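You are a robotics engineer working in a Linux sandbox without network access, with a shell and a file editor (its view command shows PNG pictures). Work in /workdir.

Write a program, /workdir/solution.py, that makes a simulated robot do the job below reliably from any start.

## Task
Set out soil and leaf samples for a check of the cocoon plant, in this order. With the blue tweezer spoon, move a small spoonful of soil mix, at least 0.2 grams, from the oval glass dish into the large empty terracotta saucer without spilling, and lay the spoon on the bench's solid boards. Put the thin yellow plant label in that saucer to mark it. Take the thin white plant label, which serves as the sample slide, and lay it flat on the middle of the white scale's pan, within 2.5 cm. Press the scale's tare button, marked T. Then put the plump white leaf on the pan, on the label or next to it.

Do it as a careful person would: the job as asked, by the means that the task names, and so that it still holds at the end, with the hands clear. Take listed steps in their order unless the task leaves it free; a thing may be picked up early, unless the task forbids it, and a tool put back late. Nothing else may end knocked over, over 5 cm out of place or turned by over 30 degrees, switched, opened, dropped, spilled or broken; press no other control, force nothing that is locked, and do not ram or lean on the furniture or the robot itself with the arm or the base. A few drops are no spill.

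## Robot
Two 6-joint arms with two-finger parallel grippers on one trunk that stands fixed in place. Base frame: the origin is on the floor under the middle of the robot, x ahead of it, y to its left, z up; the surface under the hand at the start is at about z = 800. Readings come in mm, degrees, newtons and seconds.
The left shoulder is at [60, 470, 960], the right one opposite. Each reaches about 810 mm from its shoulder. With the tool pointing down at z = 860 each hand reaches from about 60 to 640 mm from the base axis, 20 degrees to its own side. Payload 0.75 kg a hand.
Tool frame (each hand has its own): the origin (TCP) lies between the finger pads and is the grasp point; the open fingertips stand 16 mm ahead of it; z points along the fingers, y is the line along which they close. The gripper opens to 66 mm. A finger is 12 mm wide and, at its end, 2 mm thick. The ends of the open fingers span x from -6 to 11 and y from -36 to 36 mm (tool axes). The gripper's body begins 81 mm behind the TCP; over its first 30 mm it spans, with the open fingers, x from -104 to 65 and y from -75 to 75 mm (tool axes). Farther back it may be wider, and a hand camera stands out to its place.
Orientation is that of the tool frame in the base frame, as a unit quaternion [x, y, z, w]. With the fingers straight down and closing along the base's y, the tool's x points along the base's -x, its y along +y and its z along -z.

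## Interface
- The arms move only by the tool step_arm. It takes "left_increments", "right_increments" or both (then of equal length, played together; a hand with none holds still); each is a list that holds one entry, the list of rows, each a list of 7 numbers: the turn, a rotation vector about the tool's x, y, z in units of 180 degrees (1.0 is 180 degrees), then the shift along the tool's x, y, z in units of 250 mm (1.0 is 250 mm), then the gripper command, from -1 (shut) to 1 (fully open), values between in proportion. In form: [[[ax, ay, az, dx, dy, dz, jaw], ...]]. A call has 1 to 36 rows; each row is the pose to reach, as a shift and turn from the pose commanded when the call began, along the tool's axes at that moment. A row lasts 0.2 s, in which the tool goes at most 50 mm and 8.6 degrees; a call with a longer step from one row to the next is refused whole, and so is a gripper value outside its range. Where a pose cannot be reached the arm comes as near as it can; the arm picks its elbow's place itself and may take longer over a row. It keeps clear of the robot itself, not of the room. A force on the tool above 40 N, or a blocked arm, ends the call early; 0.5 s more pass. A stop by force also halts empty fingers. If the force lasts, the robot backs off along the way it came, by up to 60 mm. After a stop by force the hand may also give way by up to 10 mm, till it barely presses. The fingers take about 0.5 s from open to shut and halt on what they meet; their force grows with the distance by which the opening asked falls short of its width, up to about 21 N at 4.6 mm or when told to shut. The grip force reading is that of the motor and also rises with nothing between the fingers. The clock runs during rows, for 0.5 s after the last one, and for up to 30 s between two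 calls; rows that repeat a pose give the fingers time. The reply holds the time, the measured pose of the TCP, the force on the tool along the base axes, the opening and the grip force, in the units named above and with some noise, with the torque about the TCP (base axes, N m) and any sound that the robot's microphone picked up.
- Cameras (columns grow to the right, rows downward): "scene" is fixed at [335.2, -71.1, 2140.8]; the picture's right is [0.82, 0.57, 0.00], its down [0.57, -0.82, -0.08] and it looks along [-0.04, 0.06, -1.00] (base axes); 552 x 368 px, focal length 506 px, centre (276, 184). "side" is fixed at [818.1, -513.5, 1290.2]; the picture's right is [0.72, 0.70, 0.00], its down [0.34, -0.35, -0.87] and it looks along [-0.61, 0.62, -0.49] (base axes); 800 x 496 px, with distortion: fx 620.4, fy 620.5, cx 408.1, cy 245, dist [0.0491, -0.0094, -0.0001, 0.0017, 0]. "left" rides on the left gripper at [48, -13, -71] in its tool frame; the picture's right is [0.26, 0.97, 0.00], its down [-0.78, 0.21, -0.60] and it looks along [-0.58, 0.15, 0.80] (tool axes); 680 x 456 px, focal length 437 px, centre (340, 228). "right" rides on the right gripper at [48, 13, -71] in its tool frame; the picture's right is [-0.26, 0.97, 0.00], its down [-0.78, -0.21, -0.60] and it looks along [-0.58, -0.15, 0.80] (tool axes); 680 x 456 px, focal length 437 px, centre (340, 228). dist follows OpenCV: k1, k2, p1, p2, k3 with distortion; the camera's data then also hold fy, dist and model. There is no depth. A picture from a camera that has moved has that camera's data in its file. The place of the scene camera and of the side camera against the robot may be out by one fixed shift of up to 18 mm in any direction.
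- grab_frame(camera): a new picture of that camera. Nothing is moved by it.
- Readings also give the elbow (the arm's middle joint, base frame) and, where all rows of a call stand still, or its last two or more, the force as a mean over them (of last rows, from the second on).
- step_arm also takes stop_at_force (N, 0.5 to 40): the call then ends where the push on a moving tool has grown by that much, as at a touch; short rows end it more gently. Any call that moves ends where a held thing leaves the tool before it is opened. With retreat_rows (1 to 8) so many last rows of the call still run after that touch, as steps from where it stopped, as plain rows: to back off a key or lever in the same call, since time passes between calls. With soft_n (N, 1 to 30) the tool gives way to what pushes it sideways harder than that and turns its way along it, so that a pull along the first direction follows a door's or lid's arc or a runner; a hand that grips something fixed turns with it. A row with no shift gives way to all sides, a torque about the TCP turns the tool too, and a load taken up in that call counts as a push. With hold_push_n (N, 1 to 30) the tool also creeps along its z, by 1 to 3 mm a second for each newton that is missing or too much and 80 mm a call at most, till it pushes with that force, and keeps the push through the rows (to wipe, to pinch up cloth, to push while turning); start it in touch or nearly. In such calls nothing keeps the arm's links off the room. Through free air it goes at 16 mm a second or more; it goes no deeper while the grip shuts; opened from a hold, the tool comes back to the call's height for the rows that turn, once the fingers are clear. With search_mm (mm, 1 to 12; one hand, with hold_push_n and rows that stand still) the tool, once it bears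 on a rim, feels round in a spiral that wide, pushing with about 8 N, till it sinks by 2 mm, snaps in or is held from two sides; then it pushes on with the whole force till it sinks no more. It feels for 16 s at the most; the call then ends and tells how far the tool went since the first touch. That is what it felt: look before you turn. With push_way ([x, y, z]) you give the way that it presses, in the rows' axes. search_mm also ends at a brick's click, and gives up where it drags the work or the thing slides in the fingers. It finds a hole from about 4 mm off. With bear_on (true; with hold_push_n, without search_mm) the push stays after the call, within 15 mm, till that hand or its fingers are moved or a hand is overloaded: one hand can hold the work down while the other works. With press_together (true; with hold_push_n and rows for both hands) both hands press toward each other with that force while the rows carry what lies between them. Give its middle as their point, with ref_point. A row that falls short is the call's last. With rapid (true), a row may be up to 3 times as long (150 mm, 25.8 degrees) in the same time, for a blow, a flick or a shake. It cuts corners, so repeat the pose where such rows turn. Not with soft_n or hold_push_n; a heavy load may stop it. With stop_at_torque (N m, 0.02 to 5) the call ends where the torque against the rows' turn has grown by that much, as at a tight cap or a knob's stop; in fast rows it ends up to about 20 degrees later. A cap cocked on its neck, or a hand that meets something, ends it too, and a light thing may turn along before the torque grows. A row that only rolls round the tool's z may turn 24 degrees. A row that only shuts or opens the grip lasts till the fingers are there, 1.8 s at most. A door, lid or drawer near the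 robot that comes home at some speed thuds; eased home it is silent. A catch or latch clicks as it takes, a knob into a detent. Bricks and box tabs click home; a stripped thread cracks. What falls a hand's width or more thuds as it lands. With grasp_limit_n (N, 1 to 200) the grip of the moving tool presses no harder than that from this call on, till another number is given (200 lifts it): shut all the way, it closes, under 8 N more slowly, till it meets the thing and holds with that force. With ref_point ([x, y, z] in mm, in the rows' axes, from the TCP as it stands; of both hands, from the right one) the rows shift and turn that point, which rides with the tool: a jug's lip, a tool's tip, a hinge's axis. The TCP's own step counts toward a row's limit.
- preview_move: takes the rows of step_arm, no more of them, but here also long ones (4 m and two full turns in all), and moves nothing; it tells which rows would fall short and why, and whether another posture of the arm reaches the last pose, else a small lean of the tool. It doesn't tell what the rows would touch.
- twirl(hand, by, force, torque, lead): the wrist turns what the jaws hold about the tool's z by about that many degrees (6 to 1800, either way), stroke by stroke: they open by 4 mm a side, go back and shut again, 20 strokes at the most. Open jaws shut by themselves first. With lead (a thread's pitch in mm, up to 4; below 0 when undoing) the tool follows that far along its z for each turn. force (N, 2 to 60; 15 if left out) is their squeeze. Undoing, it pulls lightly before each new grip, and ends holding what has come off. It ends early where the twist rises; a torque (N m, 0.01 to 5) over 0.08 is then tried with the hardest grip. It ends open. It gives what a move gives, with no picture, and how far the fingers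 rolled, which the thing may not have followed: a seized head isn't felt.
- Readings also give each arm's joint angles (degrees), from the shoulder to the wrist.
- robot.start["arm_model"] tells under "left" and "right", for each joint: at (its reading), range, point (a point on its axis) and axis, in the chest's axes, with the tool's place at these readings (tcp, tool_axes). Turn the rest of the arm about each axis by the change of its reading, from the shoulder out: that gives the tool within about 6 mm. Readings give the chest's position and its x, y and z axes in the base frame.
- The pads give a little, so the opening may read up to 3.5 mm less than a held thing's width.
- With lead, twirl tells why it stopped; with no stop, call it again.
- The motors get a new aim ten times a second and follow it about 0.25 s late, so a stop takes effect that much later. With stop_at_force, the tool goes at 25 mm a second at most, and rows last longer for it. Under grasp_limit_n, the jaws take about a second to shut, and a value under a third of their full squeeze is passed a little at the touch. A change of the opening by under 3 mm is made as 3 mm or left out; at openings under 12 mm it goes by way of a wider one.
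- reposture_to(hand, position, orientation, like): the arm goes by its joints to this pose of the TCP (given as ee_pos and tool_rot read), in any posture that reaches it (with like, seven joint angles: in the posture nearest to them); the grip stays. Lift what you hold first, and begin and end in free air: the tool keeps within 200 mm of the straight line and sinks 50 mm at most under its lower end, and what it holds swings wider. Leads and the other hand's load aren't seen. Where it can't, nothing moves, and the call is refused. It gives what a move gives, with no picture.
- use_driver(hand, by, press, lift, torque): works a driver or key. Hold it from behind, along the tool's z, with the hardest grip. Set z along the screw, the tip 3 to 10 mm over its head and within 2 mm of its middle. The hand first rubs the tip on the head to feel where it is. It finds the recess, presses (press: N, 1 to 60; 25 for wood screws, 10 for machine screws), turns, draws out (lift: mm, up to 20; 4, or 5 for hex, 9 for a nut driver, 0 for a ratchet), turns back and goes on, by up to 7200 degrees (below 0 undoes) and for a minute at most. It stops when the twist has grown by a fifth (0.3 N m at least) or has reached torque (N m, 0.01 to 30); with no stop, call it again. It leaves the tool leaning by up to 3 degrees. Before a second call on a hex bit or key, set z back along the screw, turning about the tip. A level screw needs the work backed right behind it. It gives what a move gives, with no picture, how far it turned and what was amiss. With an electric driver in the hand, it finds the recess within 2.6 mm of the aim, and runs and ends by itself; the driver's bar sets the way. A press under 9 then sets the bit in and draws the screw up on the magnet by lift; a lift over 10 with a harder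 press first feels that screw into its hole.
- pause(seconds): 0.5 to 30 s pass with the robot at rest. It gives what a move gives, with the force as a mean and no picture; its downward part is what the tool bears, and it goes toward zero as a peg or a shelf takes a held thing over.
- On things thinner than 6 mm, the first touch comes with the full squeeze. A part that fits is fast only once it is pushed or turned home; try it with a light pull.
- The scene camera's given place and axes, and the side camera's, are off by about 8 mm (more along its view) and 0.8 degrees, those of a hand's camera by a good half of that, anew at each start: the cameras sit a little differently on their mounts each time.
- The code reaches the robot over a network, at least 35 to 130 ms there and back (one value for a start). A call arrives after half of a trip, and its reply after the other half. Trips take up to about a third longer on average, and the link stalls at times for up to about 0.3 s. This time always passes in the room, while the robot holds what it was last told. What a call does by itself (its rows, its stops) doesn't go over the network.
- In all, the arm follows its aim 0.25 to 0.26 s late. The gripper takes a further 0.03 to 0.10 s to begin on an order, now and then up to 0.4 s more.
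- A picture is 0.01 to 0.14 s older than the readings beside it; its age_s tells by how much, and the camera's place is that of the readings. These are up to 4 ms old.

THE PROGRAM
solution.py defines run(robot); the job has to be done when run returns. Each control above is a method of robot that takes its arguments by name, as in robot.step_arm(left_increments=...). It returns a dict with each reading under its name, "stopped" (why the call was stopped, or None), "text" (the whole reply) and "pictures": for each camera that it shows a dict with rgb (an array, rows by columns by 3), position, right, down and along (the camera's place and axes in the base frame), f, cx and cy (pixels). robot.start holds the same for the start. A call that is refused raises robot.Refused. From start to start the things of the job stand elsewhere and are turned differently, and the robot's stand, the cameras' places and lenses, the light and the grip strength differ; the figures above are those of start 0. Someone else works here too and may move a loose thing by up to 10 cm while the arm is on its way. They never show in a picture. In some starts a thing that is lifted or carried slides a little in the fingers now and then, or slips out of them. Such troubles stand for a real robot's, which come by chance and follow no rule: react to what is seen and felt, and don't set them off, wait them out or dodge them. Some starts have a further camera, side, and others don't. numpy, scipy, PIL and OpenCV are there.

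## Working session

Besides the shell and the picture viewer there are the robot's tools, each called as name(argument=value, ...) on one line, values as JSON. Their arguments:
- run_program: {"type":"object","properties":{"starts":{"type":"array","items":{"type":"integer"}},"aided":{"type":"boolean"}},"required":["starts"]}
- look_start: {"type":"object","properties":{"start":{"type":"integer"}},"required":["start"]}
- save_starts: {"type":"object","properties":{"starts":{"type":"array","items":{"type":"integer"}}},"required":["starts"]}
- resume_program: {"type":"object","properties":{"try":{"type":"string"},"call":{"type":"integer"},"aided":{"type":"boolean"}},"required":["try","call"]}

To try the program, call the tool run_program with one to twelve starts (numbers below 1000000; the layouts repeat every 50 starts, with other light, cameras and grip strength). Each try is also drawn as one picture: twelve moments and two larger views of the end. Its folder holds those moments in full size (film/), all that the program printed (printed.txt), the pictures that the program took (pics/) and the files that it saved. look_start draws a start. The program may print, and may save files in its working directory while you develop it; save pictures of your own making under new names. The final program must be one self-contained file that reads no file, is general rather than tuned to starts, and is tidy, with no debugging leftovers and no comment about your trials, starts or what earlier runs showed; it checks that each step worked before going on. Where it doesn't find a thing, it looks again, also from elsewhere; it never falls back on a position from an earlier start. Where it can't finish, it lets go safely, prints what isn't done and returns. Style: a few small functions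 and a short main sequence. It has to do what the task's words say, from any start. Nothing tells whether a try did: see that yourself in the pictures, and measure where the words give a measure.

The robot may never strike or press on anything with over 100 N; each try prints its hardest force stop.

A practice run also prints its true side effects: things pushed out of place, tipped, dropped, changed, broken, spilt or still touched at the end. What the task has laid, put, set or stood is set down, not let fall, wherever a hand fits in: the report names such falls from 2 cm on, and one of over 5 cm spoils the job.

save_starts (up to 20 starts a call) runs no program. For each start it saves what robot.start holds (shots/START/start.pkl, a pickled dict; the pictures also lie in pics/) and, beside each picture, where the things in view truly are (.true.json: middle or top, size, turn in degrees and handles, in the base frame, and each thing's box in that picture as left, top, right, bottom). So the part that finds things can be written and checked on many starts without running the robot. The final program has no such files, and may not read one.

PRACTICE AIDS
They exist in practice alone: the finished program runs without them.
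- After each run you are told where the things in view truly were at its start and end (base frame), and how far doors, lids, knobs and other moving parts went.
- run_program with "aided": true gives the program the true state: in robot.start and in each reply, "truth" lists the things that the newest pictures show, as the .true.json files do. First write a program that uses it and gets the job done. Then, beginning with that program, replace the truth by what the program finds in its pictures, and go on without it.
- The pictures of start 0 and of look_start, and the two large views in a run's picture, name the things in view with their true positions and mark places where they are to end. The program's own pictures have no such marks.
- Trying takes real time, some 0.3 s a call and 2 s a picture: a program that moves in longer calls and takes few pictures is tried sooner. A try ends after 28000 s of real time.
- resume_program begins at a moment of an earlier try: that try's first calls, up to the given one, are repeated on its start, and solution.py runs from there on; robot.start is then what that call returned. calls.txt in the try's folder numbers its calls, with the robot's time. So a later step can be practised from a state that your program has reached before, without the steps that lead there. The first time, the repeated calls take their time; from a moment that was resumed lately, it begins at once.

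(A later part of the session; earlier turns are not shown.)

run_program(starts=[1,6], aided=true)

```text
start 1: the program ran to its end; ended at 103 s after 43 calls; force stops 1, the hardest at 41 N; side effects: blue spoon is still touched; blue spoon prong is still touched; label doesn't lie flat; picture: runs/017_start1/film.png
truly, at the start (base frame, mm): tweezer spoon middle [269.0, -293.0, 805.0], turned 88.0 degrees; oval glass dish middle [410.0, -5.0, 826.0], turned 0.0 degrees; pot saucer middle [418.0, -315.0, 810.0], turned -179.0 degrees; potting bench top [460.0, -50.0, 800.0], turned -90.0 degrees; plant label middle [570.0, -180.0, 861.0], turned 0.0 degrees; plant label middle [576.0, 170.0, 848.0], turned 0.0 degrees; kitchen scale pan top [408.0, 240.0, 818.0], turned -90.0 degrees; kitchen scale tare button middle [304.0, 185.0, 819.0], slid to -0.0 (shut 0.0, open 2.0); cocoon plant leaf middle [540.0, 227.0, 805.0], turned -112.0 degrees; kitchen scale middle [390.0, 240.0, 809.0], turned -90.0 degrees; sprung prong of the tweezer spoon middle [261.0, -321.0, 805.0], turned to -0.0 degrees (shut 0.0, open 15.0); little terracotta pot middle [620.0, 170.0, 830.0], turned -90.0 degrees; little terracotta pot middle [570.0, -180.0, 830.0], turned -90.0 degrees; fertiliser saucer middle [625.0, 340.0, 809.0], turned -90.0 degrees; shrivelled leaf middle [543.0, -282.0, 803.0], turned -55.0 degrees; tool drawer middle [416.0, -50.0, 705.0], slid to 0.0 (shut 0.0, open 320.0)
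truly, at the end (base frame, mm): tweezer spoon middle [479.0, -367.0, 885.0], turned 130.0 degrees; oval glass dish middle [410.0, -5.0, 826.0], turned 0.0 degrees; pot saucer middle [418.0, -315.0, 810.0], turned -179.0 degrees; potting bench top [460.0, -50.0, 800.0], turned -90.0 degrees; plant label middle [570.0, -180.0, 861.0], turned 0.0 degrees; plant label middle [576.0, 170.0, 848.0], turned 0.0 degrees; kitchen scale pan top [408.0, 240.0, 818.0], turned -90.0 degrees; kitchen scale tare button middle [304.0, 185.0, 819.0], slid to -0.0 (shut 0.0, open 2.0); cocoon plant leaf middle [540.0, 227.0, 805.0], turned -112.0 degrees; sprung prong of the tweezer spoon middle [489.0, -389.0, 899.0], turned to 0.8 degrees (shut 0.0, open 15.0); cream glazed pot middle [575.0, -435.0, 858.0], turned -90.0 degrees; shrivelled leaf middle [543.0, -282.0, 803.0], turned -55.0 degrees; little terracotta pot middle [570.0, -180.0, 830.0], turned -90.0 degrees; pebble cup middle [575.0, -595.0, 838.0], turned -90.0 degrees; large terracotta pot middle [758.0, -311.0, 849.0], turned -90.0 degrees; cloth drawer middle [417.0, -583.0, 705.0], slid to 0.0 (shut 0.0, open 320.0)
truly, parts that move: kitchen scale tare button slides from 0 (shut) to 2 (open) mm: -0 at the start, -0 to -0 on the way, -0 at the end; sprung prong of the tweezer spoon turns from 0 (shut) to 15 (open) degrees: -0 at the start, -0 to 0.8 on the way, 0.8 at the end; tool drawer slides from 0 (shut) to 320 (open) mm: 0 at the start, 0 to 0 on the way, 0 at the end; cloth drawer slides from 0 (shut) to 320 (open) mm: 0 at the start, 0 to 0 on the way, 0 at the end
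[24 42s] survey right front 216.3 cpu 9 saucer 0.99 415,-313; yellow label 0.96 569,-178; soil 0.97 404,-5; pot 0.86 569,-177; spoon 0.92 265,-289; pot 0.76 415,-331
[26 56s] locate soil (404.7 -3.1 837.0 | 180 -0) true [410.0, -5.0, 826.0] y0.0 t0
[29 64s] locate spoon (265.2 -289.8 805.0 | 88 -0) true [269.0, -293.0, 805.0] y88.0 t0
[29 64s]   way cost 0.0 room 38 z axis [ 0.02  0.62 -0.79]
[32 72s]   track spoon (264.7 -289.1 805.0 | 88 -0) m0.90 d0.9 true [269.0, -293.0, 805.0] y88.0 t0
[34 76s]   grip 0 -> 7.2 tip [ 266.8 -278.9  804.2]
[37 84s] before [-3.4 -6.6 -0.4] tilt 15 exp (309.5 -108.0 907.4 | 75 15) 6.8 [3.4, 3.0, 6.9]
[39 89s] in 26 [-3.2 -6.9 -1. ] tilt 35 exp (322.2 -63.2 867.0 | 75 35) 6.8 [-9.4, -17.1, -0.2]
[41 94s] after [-3.1 -6.7  0.1] tilt 4 exp (322.4 -61.3 871.1 | 75 -4) 6.8 [10.2, 12.4, -4.9]
[43 103s] STOP stopped in row 6 (right hand): the force on the tool passed its limit at 41 N (the readings are from after the stop); the commanded pose is now the measured one
Traceback (most recent call last):
  File "solution.py", line 1168, in run
    (globals().get("_test") or _run)(_Spy(robot))
    ~~~~~~~~~~~~~~~~~~~~~~~~~~~~~~~~^^^^^^^^^^^^^
  File "solution.py", line 1186, in _test
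    R.go(w[0]); R.move(*w[1:], speed=7, spin=4, wait=4); R.move(raised(w[2], 60))
                ~~~~~~^^^^^^^^^^^^^^^^^^^^^^^^^^^^^^^^^
  File "solution.py", line 266, in move
    heard = self.send(aims + aims[-1:] * wait)
  File "solution.py", line 1149, in g
    out = f(self, *a, **k); after(self, out, *a, **k); return out
  File "solution.py", line 246, in send
    raise Trouble(f"the {self.side} arm was stopped: {self.reply['stopped']}")
<run_path>.Trouble: the right arm was stopped: stopped in row 6 (right hand): the force on the tool passed its limit at 41 N (the readings are from after the stop); the commanded pose is now the measured one
[43 103s] cpu 10

start 6: the program ran to its end; ended at 312 s after 109 calls; force stops 0; side effects: label doesn't lie flat; picture: runs/017_start6/film.png
truly, at the start (base frame, mm): tweezer spoon middle [275.0, -257.0, 805.0], turned 92.0 degrees; oval glass dish middle [410.0, -55.0, 826.0], turned 0.0 degrees; pot saucer middle [430.0, -260.0, 810.0], turned -90.0 degrees; potting bench top [460.0, -100.0, 800.0], turned -90.0 degrees; plant label middle [570.0, -230.0, 861.0], turned 0.0 degrees; plant label middle [576.0, 120.0, 848.0], turned 0.0 degrees; kitchen scale pan top [408.0, 190.0, 818.0], turned -90.0 degrees; kitchen scale tare button middle [304.0, 135.0, 819.0], slid to -0.0 (shut 0.0, open 2.0); cocoon plant leaf middle [539.0, 221.0, 805.0], turned -129.0 degrees; kitchen scale middle [390.0, 190.0, 809.0], turned -90.0 degrees; sprung prong of the tweezer spoon middle [269.0, -285.0, 805.0], turned to -0.0 degrees (shut 0.0, open 15.0); little terracotta pot middle [620.0, 120.0, 830.0], turned -90.0 degrees; fertiliser saucer middle [625.0, 290.0, 809.0], turned -90.0 degrees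; little terracotta pot middle [570.0, -230.0, 830.0], turned -90.0 degrees; lid middle [600.0, 455.0, 894.0], turned -90.0 degrees; shrivelled leaf middle [543.0, -332.0, 803.0], turned -55.0 degrees
truly, at the end (base frame, mm): tweezer spoon middle [277.0, -267.0, 805.0], turned 92.0 degrees; oval glass dish middle [410.0, -55.0, 826.0], turned 0.0 degrees; pot saucer middle [430.0, -260.0, 810.0], turned -90.0 degrees; potting bench top [460.0, -100.0, 800.0], turned -90.0 degrees; plant label middle [570.0, -230.0, 861.0], turned 0.0 degrees; plant label middle [576.0, 120.0, 848.0], turned 0.0 degrees; kitchen scale pan top [408.0, 190.0, 818.0], turned -90.0 degrees; kitchen scale tare button middle [304.0, 135.0, 819.0], slid to -0.0 (shut 0.0, open 2.0); cocoon plant leaf middle [539.0, 221.0, 805.0], turned -129.0 degrees; sprung prong of the tweezer spoon middle [271.0, -295.0, 805.0], turned to -0.0 degrees (shut 0.0, open 15.0); shrivelled leaf middle [543.0, -332.0, 803.0], turned -55.0 degrees; little terracotta pot middle [570.0, -230.0, 830.0], turned -90.0 degrees; tool drawer middle [416.0, -100.0, 705.0], slid to 0.0 (shut 0.0, open 320.0); cream glazed pot middle [575.0, -485.0, 858.0], turned -90.0 degrees; kitchen scale middle [390.0, 190.0, 809.0], turned -90.0 degrees; lid middle [600.0, 455.0, 894.0], turned -90.0 degrees
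truly, parts that move: kitchen scale tare button slides from 0 (shut) to 2 (open) mm: -0 at the start, -0 to -0 on the way, -0 at the end; sprung prong of the tweezer spoon turns from 0 (shut) to 15 (open) degrees: -0 at the start, -0 to -0 on the way, -0 at the end; tool drawer slides from 0 (shut) to 320 (open) mm: 0 at the start, 0 to 0 on the way, 0 at the end
[24 43s] survey right front 213.5 cpu 10 saucer 0.99 425,-260; yellow label 0.98 567,-231; pot 0.86 565,-230; soil 0.97 413,-68; spoon 0.94 269,-257; pot 0.94 413,-232; soil 0.90 384,-41; soil 0.84 730,45; pot 0.70 427,-293
[26 56s] locate soil (401.8 -57.1 837.0 | -180 -0) true [410.0, -55.0, 826.0] y0.0 t0
[28 63s] locate spoon (268.7 -257.6 805.0 | 92 -0) true [275.0, -257.0, 805.0] y92.0 t0
[28 63s]   way cost 0.0 room 39 z axis [-0.02  0.62 -0.79]
[31 70s]   track spoon (268.0 -258.5 805.0 | 92 -0) m0.87 d1.2 true [275.0, -257.0, 805.0] y92.0 t0
[36 78s]   grip 0 -> 6.8 tip [ 267.7 -247.9  803.5]
[39 84s] before [ 2.1 -6.1  0.7] tilt 16 exp (305.6 -163.6 908.9 | 75 15) 6.8 [1.3, 2.2, 8.3]
[41 89s] in 26 [ 1.9 -5.6  2.4] tilt 36 exp (316.9 -119.4 868.1 | 75 35) 6.8 [-9.2, -14.5, 1.4]
[43 94s] after [ 3.7 -5.   0.8] tilt 4 exp (319.3 -116.3 869.9 | 75 -4) 6.8 [10.6, 11.7, -5.6]
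[49 118s] before [ 2.  -6.2  1. ] tilt 16 exp (330.4 -164.5 909.6 | 75 15) 6.8 [1.7, 0.6, 7.3]
[51 124s] in 22 [ 1.4 -5.6  1.8] tilt 35 exp (343.0 -114.6 864.3 | 75 35) 6.8 [-10.7, -13.4, 1.9]
[53 129s] after [ 2.6 -6.   0.6] tilt 4 exp (344.5 -112.0 869.2 | 75 -4) 6.8 [11.8, 11.8, -5.9]
[59 153s] before [ 1.8 -5.5  0.9] tilt 16 exp (355.2 -175.5 909.6 | 75 15) 6.8 [2.7, 2.0, 7.4]
[61 159s] in 18 [ 0.9 -5.8  2. ] tilt 36 exp (369.9 -120.2 860.9 | 74 35) 6.8 [-12.3, -14.8, 0.7]
[63 164s] after [ 0.5 -5.6 -0.3] tilt 3 exp (370.5 -118.0 869.3 | 75 -4) 6.8 [13.4, 12.0, -6.0]
[69 188s] before [-1.7 -6.   0.4] tilt 16 exp (379.6 -178.9 908.2 | 75 15) 6.8 [2.4, 2.3, 7.8]
[71 195s] in 14 [-2.5 -5.9  0.8] tilt 36 exp (396.7 -119.9 856.9 | 74 35) 6.8 [-14.1, -15.3, 0.6]
[73 199s] after [-1.7 -5.9 -0. ] tilt 3 exp (396.7 -118.9 869.1 | 75 -4) 6.8 [13.5, 10.2, -6.1]
[79 224s] before [-1.8 -5.6  1.3] tilt 16 exp (286.9 -144.2 909.2 | 75 15) 6.8 [1.3, 1.6, 7.1]
[81 229s] in 22 [-3.  -5.8  2. ] tilt 36 exp (298.8 -94.2 864.7 | 74 35) 6.8 [-9.3, -14.9, 1.8]
[83 234s] after [-0.7 -5.5  0.5] tilt 3 exp (298.8 -91.9 869.5 | 75 -4) 6.8 [9.4, 12.5, -5.4]
[89 259s] before [-7.7 -5.4  0.9] tilt 17 exp (316.7 -134.6 908.1 | 75 15) 6.7 [1.8, 1.7, 7.3]
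[91 265s] in 18 [-8.4 -5.5  2.2] tilt 36 exp (329.2 -81.1 860.4 | 75 35) 6.7 [-10.8, -15.7, 1.1]
[93 270s] after [-6.3 -5.   0.1] tilt 3 exp (329.8 -77.6 869.3 | 75 -4) 6.7 [10.8, 12.3, -5.3]
[99 295s] end [-8.7 -7.2  0.8] tilt 2 exp (265.5 -258.6 846.2 | 92 0) 6.7 [2.9, 0.5, 7.8]
[105 303s]   grip 19 -> 18.5 tip [ 268.8 -249.   804. ]
[109 312s] cpu 12
```

```bash
cd /workdir && ls && cat build.sh && wc -l src/*.py dev/*.py && cat src/a_arm.py
```

```text
__pycache__
build.sh
dev
pics
runs
shots
solution.py
src
start0
tools
view
#!/bin/sh
# build.sh [extra dev files]
cd /workdir; cat src/a_arm.py src/b_see.py src/c_hand.py src/d_job.py "$@" > solution.py; python3 -m py_compile solution.py && wc -l solution.py
   318 src/a_arm.py
   325 src/b_see.py
   229 src/c_hand.py
   240 src/d_job.py
    23 dev/an1.py
    26 dev/an2.py
    20 dev/an3.py
    15 dev/an4.py
    24 dev/an5.py
    51 dev/ba1.py
    33 dev/ba2.py
    72 dev/ba3.py
    28 dev/cal0.py
   266 dev/ctl.py
    17 dev/e1.py
    30 dev/e2.py
    25 dev/e3.py
    33 dev/e4.py
    11 dev/e5.py
    12 dev/e6.py
     6 dev/fake.py
    41 dev/fin1.py
    61 dev/hook.py
    29 dev/kin.py
    50 dev/lib0.py
    23 dev/load.py
    20 dev/off.py
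    58 dev/plan.py
   310 dev/see.py
    60 dev/vis0.py
    19 dev/x1.py
    19 dev/x2.py
    15 dev/x3.py
  2509 total
"""Sets out soil and leaf samples with two soft arms, guided by their hand cameras.

Each arm first surveys its half of the bench and works out its own joint and camera errors from the
board seams and the outlines of things. Every thing is then looked at afresh before it is touched.
Lengths are in mm; a frame or pose is a 4 x 4 matrix in the base frame unless said otherwise.
"""
from collections import namedtuple
from itertools import product

import cv2
import numpy as np
from scipy.optimize import least_squares
from scipy.spatial.transform import Rotation

BENCH = 800.0          # height of the bench top
BOARD = 120.0          # width of each of its four solid boards
CLEAR = 935.0          # fingertip height that passes over everything on the boards
TIP = 16.0             # fingertips ahead of the grasp point
OPEN = 66.0
FOCAL, CENTRE = 436.6, np.array([339.5, 227.5])
PIXELS = np.mgrid[:456, :680][::-1].transpose(1, 2, 0).astype(float)

JOINTS = [0, 1, 3, 4, 5, 6]
SAG = np.array([0, -0.4, 0.35, 0, 0, 0])                  # degrees that each joint rests off its command
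FRICTION = np.array([0.18, 0.4, 0.5, 0.2, 0.28, 0.15])    # and trails it by when moving
SHOULDER_SAG, SHOULDER_FRICTION = 1.57, 0.63              # what the shoulder adds for each unit of load
# How large the unknown errors may be: joint offsets, camera turn and shift, flex under load, base height.
ERROR_SPREAD = np.array([1, 1, 1, 3, 2, 3] + [1, 1, 2.5, 6, 6, 8] + [0.01, 0.5, 0.5, 2, 2, 0.01] + [3])


class Trouble(Exception):
    """A step did not work out."""


# ---------------------------------------------------------------- geometry

def turn(vector):
    return cv2.Rodrigues(np.asarray(vector, float))[0]


def turn_of(matrix):
    return Rotation.from_matrix(matrix[:3, :3]).as_rotvec()


def pose(position=(0, 0, 0), axes=np.eye(3)):
    frame = np.eye(4)
    frame[:3, :3], frame[:3, 3] = axes, position
    return frame


def inverse(frame):
    return pose(-frame[:3, :3].T @ frame[:3, 3], frame[:3, :3].T)


def apply(frame, points):
    return np.asarray(points, float) @ frame[:3, :3].T + frame[:3, 3]


def shifted(frame, by):
    return pose(frame[:3, 3] + by, frame[:3, :3])


def raised(frame, by):
    return shifted(frame, [0, 0, by])


def nudged(frame, six):
    """The frame turned about its own origin (degrees) and shifted, both along the outer axes."""
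    return pose(frame[:3, 3] + six[3:], turn(np.radians(six[:3])) @ frame[:3, :3])


def heading(yaw, pitch=0.0):
    """Axes whose x points along the compass angle yaw, dipped by pitch."""
    return turn([0, 0, np.radians(yaw)]) @ turn([0, np.radians(pitch), 0])


def yaw_of(direction):
    return np.degrees(np.arctan2(direction[1], direction[0]))


def tip_pose(point, yaw=0.0, lean=0.0, tilt=0.0):
    """Tool pose with the fingertips at point, pointing down, by lean toward yaw and by tilt to its left."""
    axes = heading(yaw) @ turn([np.radians(tilt), 0, 0]) @ heading(0, -lean) @ np.diag([-1.0, 1.0, -1.0])
    return pose(np.asarray(point, float) - TIP * axes[:, 2], axes)


def blend(a, b, share):
    swing = turn((1 - share) * turn_of(a[:3, :3] @ b[:3, :3].T))
    return pose(a[:3, 3] + share * (b[:3, 3] - a[:3, 3]), swing @ b[:3, :3])


def distance(a, b):
    return np.linalg.norm(a[:3, 3] - b[:3, 3])


def angle(a, b):
    return np.degrees(np.linalg.norm(turn_of(a[:3, :3] @ b[:3, :3].T)))


def eased(count):
    """Shares of a way, one for each row, that start and end slowly."""
    share = np.arange(1, np.ceil(count) + 1) / np.ceil(count)
    return share - 0.4 * np.sin(2 * np.pi * share) / (2 * np.pi)


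# ---------------------------------------------------------------- moving one arm

class Chain:
    """Forward and inverse kinematics of one arm, from the robot's own model."""

    def __init__(self, start, side):
        model = start["arm_model"][side]
        chest = pose(start["chest position"], np.array(start["chest axes"]).T)
        self.home = np.radians(model["at"])[JOINTS]
        self.limits = np.radians(model["range"])[JOINTS] + np.radians([4, -4])
        self.limits[2, 0] = np.radians(20)
        self.points = apply(chest, model["point"])[JOINTS]
        axes = np.array(model["axis"])[JOINTS] @ chest[:3, :3].T
        self.axes = axes / np.linalg.norm(axes, axis=1)[:, None]
        self.tool = pose(start[side + "_ee_pos"],
                         Rotation.from_matrix(chest[:3, :3] @ np.array(model["tool_axes"]).T).as_matrix())
        self.shoulder, elbow, wrist = self.points[[1, 2, 4]]
        self.wrist = apply(inverse(self.tool), wrist)
        self.span = np.linalg.norm(elbow - self.shoulder) + np.linalg.norm(wrist - elbow)

    def forward(self, q):
        """The tool's pose and its Jacobian."""
        frame, axes, points = np.eye(4), [], []
        for axis, point, change in zip(self.axes, self.points, q - self.home):
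            axes.append(frame[:3, :3] @ axis)
            points.append(apply(frame, point))
            swing = turn(axis * change)
            frame = frame @ pose(point - swing @ point, swing)
        frame = frame @ self.tool
        return frame, np.vstack([np.cross(axes, frame[:3, 3] - points).T, np.transpose(axes)])

    def load(self, q):
        """Lever of the hand's weight about each joint, in units of 400 mm."""
        frame, jacobian = self.forward(q)
        return (jacobian[2] + np.cross(jacobian[3:].T, -120 * frame[:3, 2])[:, 2]) / 400

    def solve(self, goal, q):
        """Joint angles for goal, found from q, and what is left of the error."""
        weight = np.array([1, 1, 1, 200, 200, 200.0])
        for _ in range(40):
            frame, jacobian = self.forward(q)
            error = weight * np.r_[goal[:3, 3] - frame[:3, 3], turn_of(goal[:3, :3] @ frame[:3, :3].T)]
            if np.linalg.norm(error) < 0.02:
                break
            jacobian = jacobian * weight[:, None]
            step = np.linalg.solve(jacobian.T @ jacobian + 16 * np.eye(6), jacobian.T @ error)
            q = np.clip(q + step / max(1, np.abs(step).max() / 0.3), *self.limits.T)
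        return q, np.linalg.norm(error)


class Arm:
    """Moves the true tool of one soft arm, making up for its joint errors, sag and friction."""

    def __init__(self, robot, side):
        self.robot, self.side, self.reply = robot, side, robot.start
        self.sign = 1 if side == "left" else -1
        self.chain = Chain(robot.start, side)
        s = self.sign
        axes = [[0.256 * s, 0.967, 0], [-0.775, 0.205 * s, -0.597], [-0.577, 0.153 * s, 0.802]]
        self.drawn_mount = pose([48, -12.75 * s, -70.8], Rotation.from_matrix(np.transpose(axes)).as_matrix())
        self.mount = shifted(self.drawn_mount, [-3.5, 0, 0])     # the camera as seen from the true tool
        self.errors = np.zeros(len(ERROR_SPREAD))
        self.learned = np.zeros((2, 6))                          # further lag, going down and going up
        self.opening = OPEN
        self.rest()
        self.command, self.anchored = self.reading(), False

    def read(self, name):
        return self.reply[f"{self.side}_{name}"]

    def reading(self):
        return pose(self.read("ee_pos"), Rotation.from_quat(self.read("tool_rot")).as_matrix())

    def joints(self):
        return self.chain.solve(self.reading(), np.radians(self.read("joint angles"))[JOINTS])[0]

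    def rest(self):
        self.aim, self.direction = self.joints(), np.zeros(6)

    def anchor(self):
        """Makes the commanded pose known exactly by commanding an absolute one."""
        goal = raised(self.reading(), 5)
        self.reply = self.robot.reposture_to(
            hand=self.side, position=goal[:3, 3].tolist(), like=self.read("joint angles"),
            orientation=Rotation.from_matrix(goal[:3, :3]).as_quat().tolist())
        self.command, self.anchored = goal, True
        self.rest()

    def bend(self, q, errors):
        """How far the links truly stand from the motor angles q."""
        return np.radians(errors[:6] + errors[12:18] * self.chain.load(q))

    def camera(self, q, errors):
        links = raised(self.chain.forward(q + self.bend(q, errors))[0], errors[18])
        return links @ nudged(np.eye(4), errors[6:12]) @ self.drawn_mount

    def tool(self, q=None):
        """Where the tool truly is, at the present or the given motor angles."""
        return self.camera(self.joints() if q is None else q, self.errors) @ inverse(self.mount)

    def motors(self, goal, near):
        """Motor angles close to near that bring the true tool to goal, or None."""
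        links = goal @ self.mount @ inverse(nudged(np.eye(4), self.errors[6:12]) @ self.drawn_mount)
        links = raised(links, -self.errors[18])
        if np.linalg.norm(apply(links, self.chain.wrist) - self.chain.shoulder) > self.chain.span:
            return None
        q, error = self.chain.solve(links, near)
        return q - self.bend(q, self.errors) if error < 1 else None

    def posture(self, goal):
        """The motor angles for goal that twist the wrist least, or None."""
        found = [self.motors(goal, self.chain.home * [1, 1, 1, 1, 1, 0] + [0, 0, 0, 0, 0, roll]) for roll in (0, 2, -2)]
        return min((q for q in found if q is not None), key=lambda q: 2 * abs(q[3]) + abs(q[5]), default=None)

    def lag(self, q):
        """How far the joints stay from their command while moving as they now do."""
        load = np.eye(6)[1] * -self.chain.load(q)
        lag = SAG + SHOULDER_SAG * load - self.direction * (FRICTION + SHOULDER_FRICTION * np.abs(load))
        upward = (self.direction + 1) / 2
        return np.radians(lag) + upward * self.learned[1] + (1 - upward) * self.learned[0]

    def send(self, aims, **options):
        """Plays rows through the motor angles, leading each joint by its lag."""
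        goals = [self.command]
        for q in aims:
            moving = np.abs(q - self.aim) > 5e-4
            self.direction = np.where(moving, np.sign(q - self.aim), self.direction)
            self.aim = np.where(moving, q, self.aim)
            last, goal = goals[-1], self.chain.forward(q - self.lag(q))[0]
            count = 1 + int(max(distance(last, goal) / 45, angle(last, goal) / 8))
            goals += [blend(last, goal, (k + 1) / count) for k in range(count)]
        heard = ""
        for batch in (goals[first:first + 36] for first in range(1, len(goals), 36)):
            steps = [inverse(self.command) @ goal for goal in batch]
            rows = np.array([[*(turn_of(s) / np.pi), *(s[:3, 3] / 250), 2 * self.opening / OPEN - 1] for s in steps])
            self.reply = self.robot.step_arm(**{self.side + "_increments": [rows.tolist()]}, **options)
            self.command, heard = batch[-1], heard + self.reply["text"]
            if self.reply["stopped"]:
                self.rest()
                self.command, self.anchored = self.chain.forward(self.aim - self.lag(self.aim))[0], False
                raise Trouble(f"the {self.side} arm was stopped: {self.reply['stopped']}")
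        return heard

    def path(self, q, goals, speed=32.0, spin=6.0):
        """Motor angles, row by row from q, for straight lines through the goals, or None."""
        here, aims = self.tool(q), []
        for goal in goals:
            for share in eased(1.4 * max(distance(here, goal) / speed, angle(here, goal) / spin, 0.5)):
                q = self.motors(blend(here, goal, share), q)
                if q is None:
                    return None
                aims.append(q)
            here = goal
        return aims

    def move(self, *goals, speed=32.0, spin=6.0, within=None, wait=1):
        """Takes the tool through the goals at so many mm and degrees a row; returns the replies' text."""
        aims = self.path(self.aim, goals, speed, spin)
        if aims is None:
            raise Trouble(f"the {self.side} hand cannot reach {np.round(goals[-1][:3, 3])}")
        heard = self.send(aims + aims[-1:] * wait)
        if within:
            self.settle(aims[-1], within)
        return heard

    def settle(self, q, within):
        """Learns what each joint still lacks and closes in on the motor angles q."""
        for _ in range(4):
            now = self.joints()
            if distance(self.tool(now), self.tool(q)) < within and angle(self.tool(now), self.tool(q)) < 1.5:
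                return
            lack = np.where(np.abs(now - q) < 0.04, now - q, 0)
            self.learned[(self.direction > 0).astype(int), np.arange(6)] += 0.7 * np.clip(lack, -0.01, 0.01)
            self.aim = np.where(np.abs(lack) > 3e-3, now, q)
            self.send([q, q])

    def in_reach(self, frame):
        """Whether the wrist gets there with the elbow still well bent."""
        return np.linalg.norm(apply(frame, self.chain.wrist) - self.chain.shoulder) < self.chain.span - 15

    def above(self, frame):
        """The pose over frame at the travelling height, drawn in if it is out of reach."""
        frame = raised(frame, max(0, CLEAR - apply(frame, [0, 0, TIP])[2]))
        for _ in range(20):
            outward = (apply(frame, self.chain.wrist) - self.chain.shoulder) * [1, 1, 0]
            frame = frame if self.in_reach(frame) else shifted(frame, -10 * outward / np.linalg.norm(outward))
        return frame

    def travel(self, goal, opening, within=None):
        """Rises, swings over by the joints and comes down to goal."""
        here = self.tool(self.aim)
        if distance(here, self.above(here)) > 2:
            self.move(self.above(here))
        if not self.anchored:
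            self.anchor()
        self.opening, q = opening, self.posture(self.above(goal))
        if q is None:
            raise Trouble(f"the {self.side} hand cannot get over {np.round(goal[:3, 3])}")
        rows = np.degrees(np.abs(q - self.aim) / [3, 3, 4, 6, 6, 7]).max()
        aims = [self.aim + share * (q - self.aim) for share in eased(1.4 * rows + 1)]
        descent = self.path(q, [goal])
        if descent is None:
            raise Trouble(f"the {self.side} hand cannot reach {np.round(goal[:3, 3])}")
        self.send(aims + descent + descent[-1:])
        if within:
            self.settle(descent[-1], within)

    def grip(self, opening, rows=3, **options):
        """Works the fingers with the joints resting in the middle of their friction; returns the gap."""
        self.rest()
        self.opening = opening
        self.send([self.aim] * rows, **options)
        return self.read("finger_gap")
```

```bash
cd /workdir && cat src/b_see.py
```

```text
# ---------------------------------------------------------------- shapes, as lists of convex parts

def ring(rx, ry, z, x=0.0, y=0.0, count=32):
    around = np.linspace(0, 2 * np.pi, count, endpoint=False)
    return np.c_[x + rx * np.cos(around), y + ry * np.sin(around), np.full(count, z)]


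def lathe(*profile):
    """Points of a round body with the profile (radius, z)."""
    return np.concatenate([ring(radius, radius, z) for radius, z in profile])


def bar(*sections):
    """Corners of a body with the cross-sections (x, y from, y to, z from, z to)."""
    return np.array([[x, y, z] for x, *span in sections for y in span[:2] for z in span[2:]], float)


def fingers(gap):
    """The two wedges and their knuckles, in the tool frame."""
    wedge = np.r_[bar((-5, 0.1, 1.7, 16, 16), (5, 0.1, 1.7, 16, 16)),
                  bar((-29.3, 6.8, 33.5, -54, -54), (18.8, 6.8, 33.5, -54, -54))]
    knuckle = bar((15, 5, 27, -62, -36), (24, 6, 30, -60, -47), (26, 6, 30, -57, -51))
    return [(part + [0, gap / 2, 0]) * [1, s, 1] for part in (wedge, knuckle) for s in (1, -1)]


PRONG = bar((-73.8, 9.6, 10.4, -3, -1.6), (-35.4, 5.4, 7.2, -2.3, 4.9), (-4, 1.5, 4.1, -0.1, 6.3))
BOWL = bar((26.3, -4.1, 4.1, 0, 6.3), (36, -8.5, 8.5, 3.3, 6.3), (64, -8.5, 8.5, 3.3, 6.3), (71, -4.9, 4.9, 3.6, 6.3),
           (36, -3.1, 3.1, -3.6, -3.6), (64, -3.1, 3.1, -3.6, -3.6))
SPOON = [BOWL, bar((-4, -4.1, 4.1, -0.1, 6.3), (26.3, -4.1, 4.1, -0.1, 6.3)), PRONG, PRONG * [1, -1, 1]]
LABEL = [bar((-50, 0, 0, -0.5, 0.5), (-37, -8, 8, -0.5, 0.5), (50, -8, 8, -0.5, 0.5))]
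SCALE = [np.concatenate([ring(20, 20, z, x, y, 16) for x, y, z in product((-89.6, 89.6), (-64.6, 64.6), (15, 17.8))])]
LEAF = [np.concatenate([ring(r, r, x, count=8)[:, ::-1]
                        for x, r in ((-23, 0.8), (-14, 4.6), (0, 5.8), (14, 4.6), (23, 0.8))])]

# height and pitch: how the thing lies; ways: how many headings along its length differ; least: overlap needed.
Kind = namedtuple("Kind", "colour parts height pitch ways least")
KINDS = {
    "saucer": Kind("clay", [lathe((67.7, 19.5), (68, 17.7), (58.4, 0))], 0, 0, 0, 0.88),
    "small saucer": Kind("clay", [lathe((57, 17.8), (57.9, 15.1), (48.3, 0))], 0, 0, 0, 0.88),
    "pot": Kind("clay", [lathe((41, 60.5), (41, 48)), lathe((37.5, 48), (31.3, 1))], 0, 0, 0, 0.65),
    "soil": Kind("grainy", [ring(138, 96, 0)], 37, 0, 1, 0.8),
    "jar": Kind("green", [lathe((25.5, 86), (25.5, 101))], 0, 0, 0, 0.75),
    "spoon": Kind("blue", SPOON, 5, 0, 2, 0.7),
    "yellow label": Kind("yellow", LABEL, 61, 0, 2, 0.8),
    "scale": Kind("white", SCALE, 0, 0, 1, 0.9),
    "white label": Kind("white", LABEL, 48.5, -76, 1, 0.8),
    "leaf": Kind("white", LEAF, 5, 0, 1, 0.68),
    "button": Kind("dark", [lathe((8.5, 18), (8.5, 20.5))], 0, 0, 0, 0.75),
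}


def disc(radius):
    return cv2.getStructuringElement(cv2.MORPH_ELLIPSE, (2 * radius + 1, 2 * radius + 1))


def project(camera, points):
    local = apply(inverse(camera), points)
    return local[..., :2] / np.maximum(local[..., 2:], 3) * FOCAL + CENTRE


def rays(camera, pixels):
    return (np.asarray(pixels, float) - CENTRE) / FOCAL @ camera[:3, :2].T + camera[:3, 2]


def hit(camera, pixels, height=0.0):
    """Where the pixels' rays meet the level plane at that height over the bench."""
    ray = rays(camera, pixels)
    return camera[:3, 3] + ray * (BENCH + height - camera[2, 3]) / np.minimum(ray[..., 2:], -1e-3)


def hulls(camera, parts):
    """The parts' outlines in the picture of a camera at that pose in their frame."""
    corners = [project(camera, part) for part in parts]
    return [c[cv2.convexHull(c.astype(np.float32), returnPoints=False)[:, 0]] for c in corners]


def filled(outlines, grow=0):
    mask = np.zeros(PIXELS.shape[:2], np.uint8)
    for outline in outlines:
        cv2.fillPoly(mask, [np.round(8 * outline).astype(np.int32)], 1, shift=3)
    return cv2.dilate(mask, disc(grow)) > 0


def outside(outlines, points):
    """How far each point lies outside the nearest of the convex outlines."""
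    distances = []
    for outline in outlines:
        side = np.roll(outline, -1, 0) - outline
        normal = side[:, ::-1] * [1, -1] / (np.hypot(*side.T)[:, None] + 1e-9)
        distances.append((points @ normal.T - (outline * normal).sum(1)).max(1))
    return np.min(distances, 0)


def soften(misfit, slack):
    """Leaves misfits under slack as they are and takes the weight off larger ones."""
    return np.sign(misfit) * slack * np.sqrt(np.log1p((misfit / slack) ** 2))


def minimise(misfit, x, slacks):
    for slack in slacks:
        x = least_squares(misfit, x + 1e-3, args=(slack,), method="lm", max_nfev=15 * len(x), xtol=1e-3, ftol=1e-3).x
    return x


def fit(camera, parts, edge, frame, spread, slacks=(12, 4, 1.2)):
    """Nudges frame, about as far as spread allows each way, till the parts' outline meets the edge points."""
    basis = np.diag(np.array(spread, float))[np.array(spread) > 0]

    def misfit(x, slack):
        return np.r_[soften(outside(hulls(inverse(nudged(frame, x @ basis)) @ camera, parts), edge), slack), x]

    return nudged(frame, minimise(misfit, np.zeros(len(basis)), slacks) @ basis)


# ---------------------------------------------------------------- reading one picture

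Blob = namedtuple("Blob", "mask edge")
Sighting = namedtuple("Sighting", "name frame match edge view")


def blobs(score, free):
    """The patches where score is positive, each with points on the free part of its edge."""
    inner = cv2.erode(free.astype(np.uint8), disc(2), borderValue=0, borderType=cv2.BORDER_CONSTANT) > 0
    fine = cv2.resize(np.where(free, score, -1).astype(np.float32), None, fx=3, fy=3) > 0
    fine = cv2.morphologyEx(fine.astype(np.uint8), cv2.MORPH_OPEN, disc(1))
    found = []
    for contour in cv2.findContours(fine, cv2.RETR_EXTERNAL, cv2.CHAIN_APPROX_NONE)[0]:
        points = (contour[:, 0] - 1) / 3
        edge = points[inner[tuple(np.round(points).astype(int).T[::-1])]]
        if cv2.contourArea(contour) > 9 * 60 and len(edge) > 40:
            found.append(Blob(filled([points]) & free, edge[::max(2, len(edge) // 80)]))
    return found


class View:
    """A picture of a hand's camera, with the motor angles at which it was taken."""

    def __init__(self, hand, rgb, q, gap):
        self.hand, self.rgb, self.q, self.gap, self.held = hand, rgb, q, gap, hand.held

    def camera(self):
        return self.hand.camera(self.q, self.hand.errors)

    def outlines(self, name, frame):
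        return hulls(inverse(frame) @ self.camera(), KINDS[name].parts)

    def free(self, name=None):
        """The pixels that show neither the fingers nor what the named thing could run together with."""
        free, known = ~filled(hulls(self.hand.mount, fingers(self.gap)), 4), self.hand.known
        if self.held and self.held.name != name:
            free &= ~filled(hulls(self.held.tool @ self.hand.mount, KINDS[self.held.name].parts), 10)
        if name == "leaf" and "scale" in known:
            free &= ~filled(self.outlines("scale", known["scale"]), 3)
        if name == "white label" and "pot" in known:
            free &= filled(self.outlines("pot", known["pot"])) | self.hand.on_boards(hit(self.camera(), PIXELS))
        return free

    def colour(self, name):
        """A map that is positive where the picture has that colour, judged against the wood's."""
        smooth = cv2.GaussianBlur(self.rgb.astype(np.float32), (0, 0), 0.8)
        r, g, b = np.log((smooth + 6) / (self.hand.wood + 6)).transpose(2, 0, 1).astype(np.float32)
        if name == "clay":
            return r - g - 0.25
        if name == "blue":
            return b - r - 0.55
        if name == "yellow":
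            return np.minimum(g - b - 0.3, 0.12 - (r - g))
        if name == "green":
            return np.minimum(g - r - 0.3, g - b - 0.05)
        if name == "white":
            cool = np.where(smooth[..., 0] > 248, 1.7 * (b - g), b - r)
            return np.minimum.reduce([np.maximum(cool - 0.115, (smooth[..., 2] - 248) / 100), g + 0.8, 0.45 - cool])
        if name == "dark":
            return cv2.morphologyEx(g, cv2.MORPH_BLACKHAT, np.ones((101, 101))) - 0.55
        if name == "grainy":
            pits = cv2.morphologyEx(g, cv2.MORPH_BLACKHAT, disc(7)) > 0.3
            grain = cv2.morphologyEx(pits.astype(np.uint8), cv2.MORPH_CLOSE, disc(11)) & (g < 0.1)
            return cv2.morphologyEx(cv2.medianBlur(grain, 21), cv2.MORPH_OPEN, disc(20)) - 0.5
        return np.minimum.reduce([0.07 - np.abs(r - g), 0.1 - np.abs(b - r), g + 0.7])

    def find(self, name, height=None):
        """Where the picture shows things of that kind on the boards, the best match first."""
        kind, camera, free, found = KINDS[name], self.camera(), self.free(name), []
        height = kind.height if height is None else height
        patches = blobs(self.colour(kind.colour), free)
        for patch in patches:
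            spots = hit(camera, PIXELS[patch.mask], height + np.concatenate(kind.parts)[:, 2].mean())[:, :2]
            centre = np.median(spots, 0)
            along = centre - camera[:2, 3] if kind.pitch else np.linalg.eigh(np.cov(spots.T))[1][:, 1]
            for way in range(max(kind.ways, 1) * self.hand.on_boards(centre, 25)):
                frame = pose([*centre, BENCH + height], heading(yaw_of(along) + 180 * way, kind.pitch))
                if 0.25 < patch.mask.sum() / (1 + (filled(self.outlines(name, frame)) & free).sum()) < 2:
                    frame = fit(camera, kind.parts, patch.edge, frame, [0, 0, 90 * bool(kind.ways), 100, 100, 0])
                    found.append(self.judge(name, frame, [patch], patches, free, 0.4))
        return sorted((seen for seen in found if seen.match > kind.least), key=lambda seen: -seen.match)

    def judge(self, name, frame, own, patches, free, share):
        """Scores by overlap how well a thing at frame explains its own patches, less if under that share is in view."""
        outlines = self.outlines(name, frame)
        shown, edge = filled(outlines) & free, np.concatenate([patch.edge for patch in own])
        whole = sum(cv2.contourArea(outline.astype(np.float32)) for outline in outlines[:2])
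        either = np.logical_or.reduce([shown] + [patch.mask for patch in own])
        overlap = sum((shown & patch.mask).sum() for patch in patches) / either.sum()
        match = overlap * min(1, shown.sum() / (share * whole + 1))
        return Sighting(name, frame, match, edge[np.abs(outside(outlines, edge)) < 6], self)

    def track(self, name, frame, spread=(0, 0, 3, 3, 3, 0), axes=np.eye(4)):
        """Fits a thing that should be at about frame, with its freedom given along those axes; None if it is not."""
        free = self.free(name)
        shown = filled(self.outlines(name, frame), 6)
        own = [patch for patch in blobs(self.colour(KINDS[name].colour), free) if (patch.mask & shown).any()]
        if not own:
            return None
        edge = np.concatenate([patch.edge for patch in own])
        frame = axes @ fit(inverse(axes) @ self.camera(), KINDS[name].parts, edge, inverse(axes) @ frame, spread)
        seen = self.judge(name, frame, own, own, free, 0.1)
        return seen if seen.match > 0.55 else None

    def plan_view(self, image, frame, xs, ys):
        """The image as it lies in the frame's x-y plane, with one column for each x and one row for each y."""
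        x, y = np.meshgrid(xs, ys)
        pixels = project(self.camera(), apply(frame, np.dstack([x, y, 0 * x]))).astype(np.float32)
        return cv2.remap(image.astype(np.float32), pixels, None, cv2.INTER_LINEAR)

    def grey(self):
        return np.log(self.rgb.mean(2, dtype=np.float32) + 10)

    def seams(self):
        """Two pixels on each of the dark joints between the boards."""
        camera, bench = self.camera(), pose([0, 0, BENCH])
        xs, ys = np.arange(200, 700, 0.5), np.arange(-600, 600, 1.0)
        x, y = np.meshgrid(xs, ys)
        wood = cv2.medianBlur(((self.colour("wood") > 0) & self.free()).astype(np.uint8), 13)
        wood = self.plan_view(cv2.erode(wood, disc(5)), bench, xs, ys) > 0.99
        wood &= np.hypot(x - camera[0, 3], y - camera[1, 3]) < 520
        grey = cv2.GaussianBlur(self.plan_view(self.grey(), bench, xs, ys), (0, 0), 1.2, sigmaY=3)
        before, after = np.roll(grey, 1, 1), np.roll(grey, -1, 1)
        depth = np.minimum(np.roll(grey, 6, 1), np.roll(grey, -6, 1)) - grey
        ridge = wood & (depth > 0.022) & (grey <= before) & (grey < after)
        pieces = cv2.connectedComponents(ridge.astype(np.uint8))[1]
        ridge &= np.bincount(pieces.ravel())[pieces] > 22
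        x = x[ridge] + 0.25 * (before - after)[ridge] / (before - 2 * grey + after)[ridge]
        return [project(camera, np.c_[ends, [BENCH, BENCH]]) for ends in straight_lines(x, y[ridge])]


def straight_lines(x, y):
    """Two points on each line, nearly along y, that many of the given points lie on."""
    while len(x) > 40:
        tries = (np.abs(x - x[i] - slope * (y - y[i])) < 1
                 for i in range(0, len(x), 15) for slope in np.arange(-0.2, 0.2, 0.005))
        on = near = max(tries, key=np.sum)
        if near.sum() <= 40:
            return
        for _ in range(2):
            line = np.polyfit(y[on], x[on], 1)
            off = np.abs(x - np.polyval(line, y))
            on = off < max(0.6, np.sort(off)[20])
        ends = y[on].mean() + np.array([-1, 1]) * y[on].std()
        yield np.c_[np.polyval(line, ends), ends]
        x, y = x[(off > 8) & ~near], y[(off > 8) & ~near]


# ---------------------------------------------------------------- calibration

def wood_colour(views):
    """The warmer of the pale colours on the bench."""
    colours = np.concatenate([cv2.blur(view.rgb, (3, 3))[:230:4, ::4].reshape(-1, 3) for view in views]) + 1.0
    warmth = np.log(colours[:, 0] / colours[:, 2])
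    pale = (colours.min(1) > 0.55 * np.percentile(colours.min(1), 80)) & (np.abs(warmth - 0.15) < 0.3)
    low, high = np.percentile(warmth[pale], [60, 85])
    return np.median(colours[pale & (warmth > low) & (warmth < high)], 0)


def true_mount(mount, views):
    """How the camera sits against the fingertips, which stay dark in all pictures."""
    still = np.sort([view.rgb.mean(2) for view in views], 0)[-len(views) // 4]
    dark = blobs(np.percentile(still, [15, 60]).mean() - still, np.ones(still.shape, bool))
    edge = np.concatenate([patch.edge for patch in dark if patch.mask.sum() > 5000])
    return inverse(fit(mount, fingers(OPEN)[:2], edge, np.eye(4), [0.5, 0.5, 0.5, 8, 8, 8], (30, 10, 3, 1))) @ mount


def grouped(sightings):
    """The sightings gathered by thing and place, the best attested first."""
    groups = []
    for seen in sorted(sightings, key=lambda seen: -seen.match):
        same = [group for group in groups if group[0].name == seen.name and distance(group[0].frame, seen.frame) < 25]
        if same:
            same[0].append(seen)
        else:
            groups.append([seen])
    return sorted(groups, key=lambda group: -sum(seen.match ** 4 for seen in group))


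def seam_places(seams):
    """The x of each seam, and the x from which they lie whole boards away."""
    places = np.array([hit(view.camera(), line)[:, 0].mean() for view, line in seams])
    return places, np.angle(np.exp(2j * np.pi * places / BOARD).sum()) * BOARD / (2 * np.pi)


def adjust(hand, seams, groups, slacks):
    """Finds the arm's errors with which all pictures agree; with no groups, only on the seams' direction."""
    views = {view for view, _ in seams} | {seen.view for group in groups for seen in group}
    places, origin = seam_places(seams)
    places = origin + BOARD * np.round((places - origin) / BOARD)
    count = len(ERROR_SPREAD)

    def misfit(x, slack):
        cameras = {view: hand.camera(view.q, x[:count] * ERROR_SPREAD) for view in views}
        pieces = [x[:count], x[count:] / 100]
        for (view, line), place in zip(seams, places + x[count]):
            camera = cameras[view]
            place = place if groups else hit(camera, line)[:, 0].mean()
            normal = np.cross([0, 1, 0], [place, 0, BENCH] - camera[:3, 3])
            pieces.append(1.5 * soften(rays(camera, line) @ normal * FOCAL / np.hypot(*normal @ camera[:3, :2]), slack))
        for group, (yaw, dx, dy) in zip(groups, x[count + 1:].reshape(-1, 3)):
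            local = inverse(nudged(group[0].frame, [0, 0, yaw, dx, dy, 0]))
            for seen in group:
                outlines = hulls(local @ cameras[seen.view], KINDS[seen.name].parts)
                pieces.append(0.3 * soften(outside(outlines, seen.edge[::2]), slack))
        return np.concatenate(pieces)

    start = np.r_[hand.errors / ERROR_SPREAD, np.zeros(1 + 3 * len(groups))]
    hand.errors = minimise(misfit, start, slacks)[:count] * ERROR_SPREAD
```

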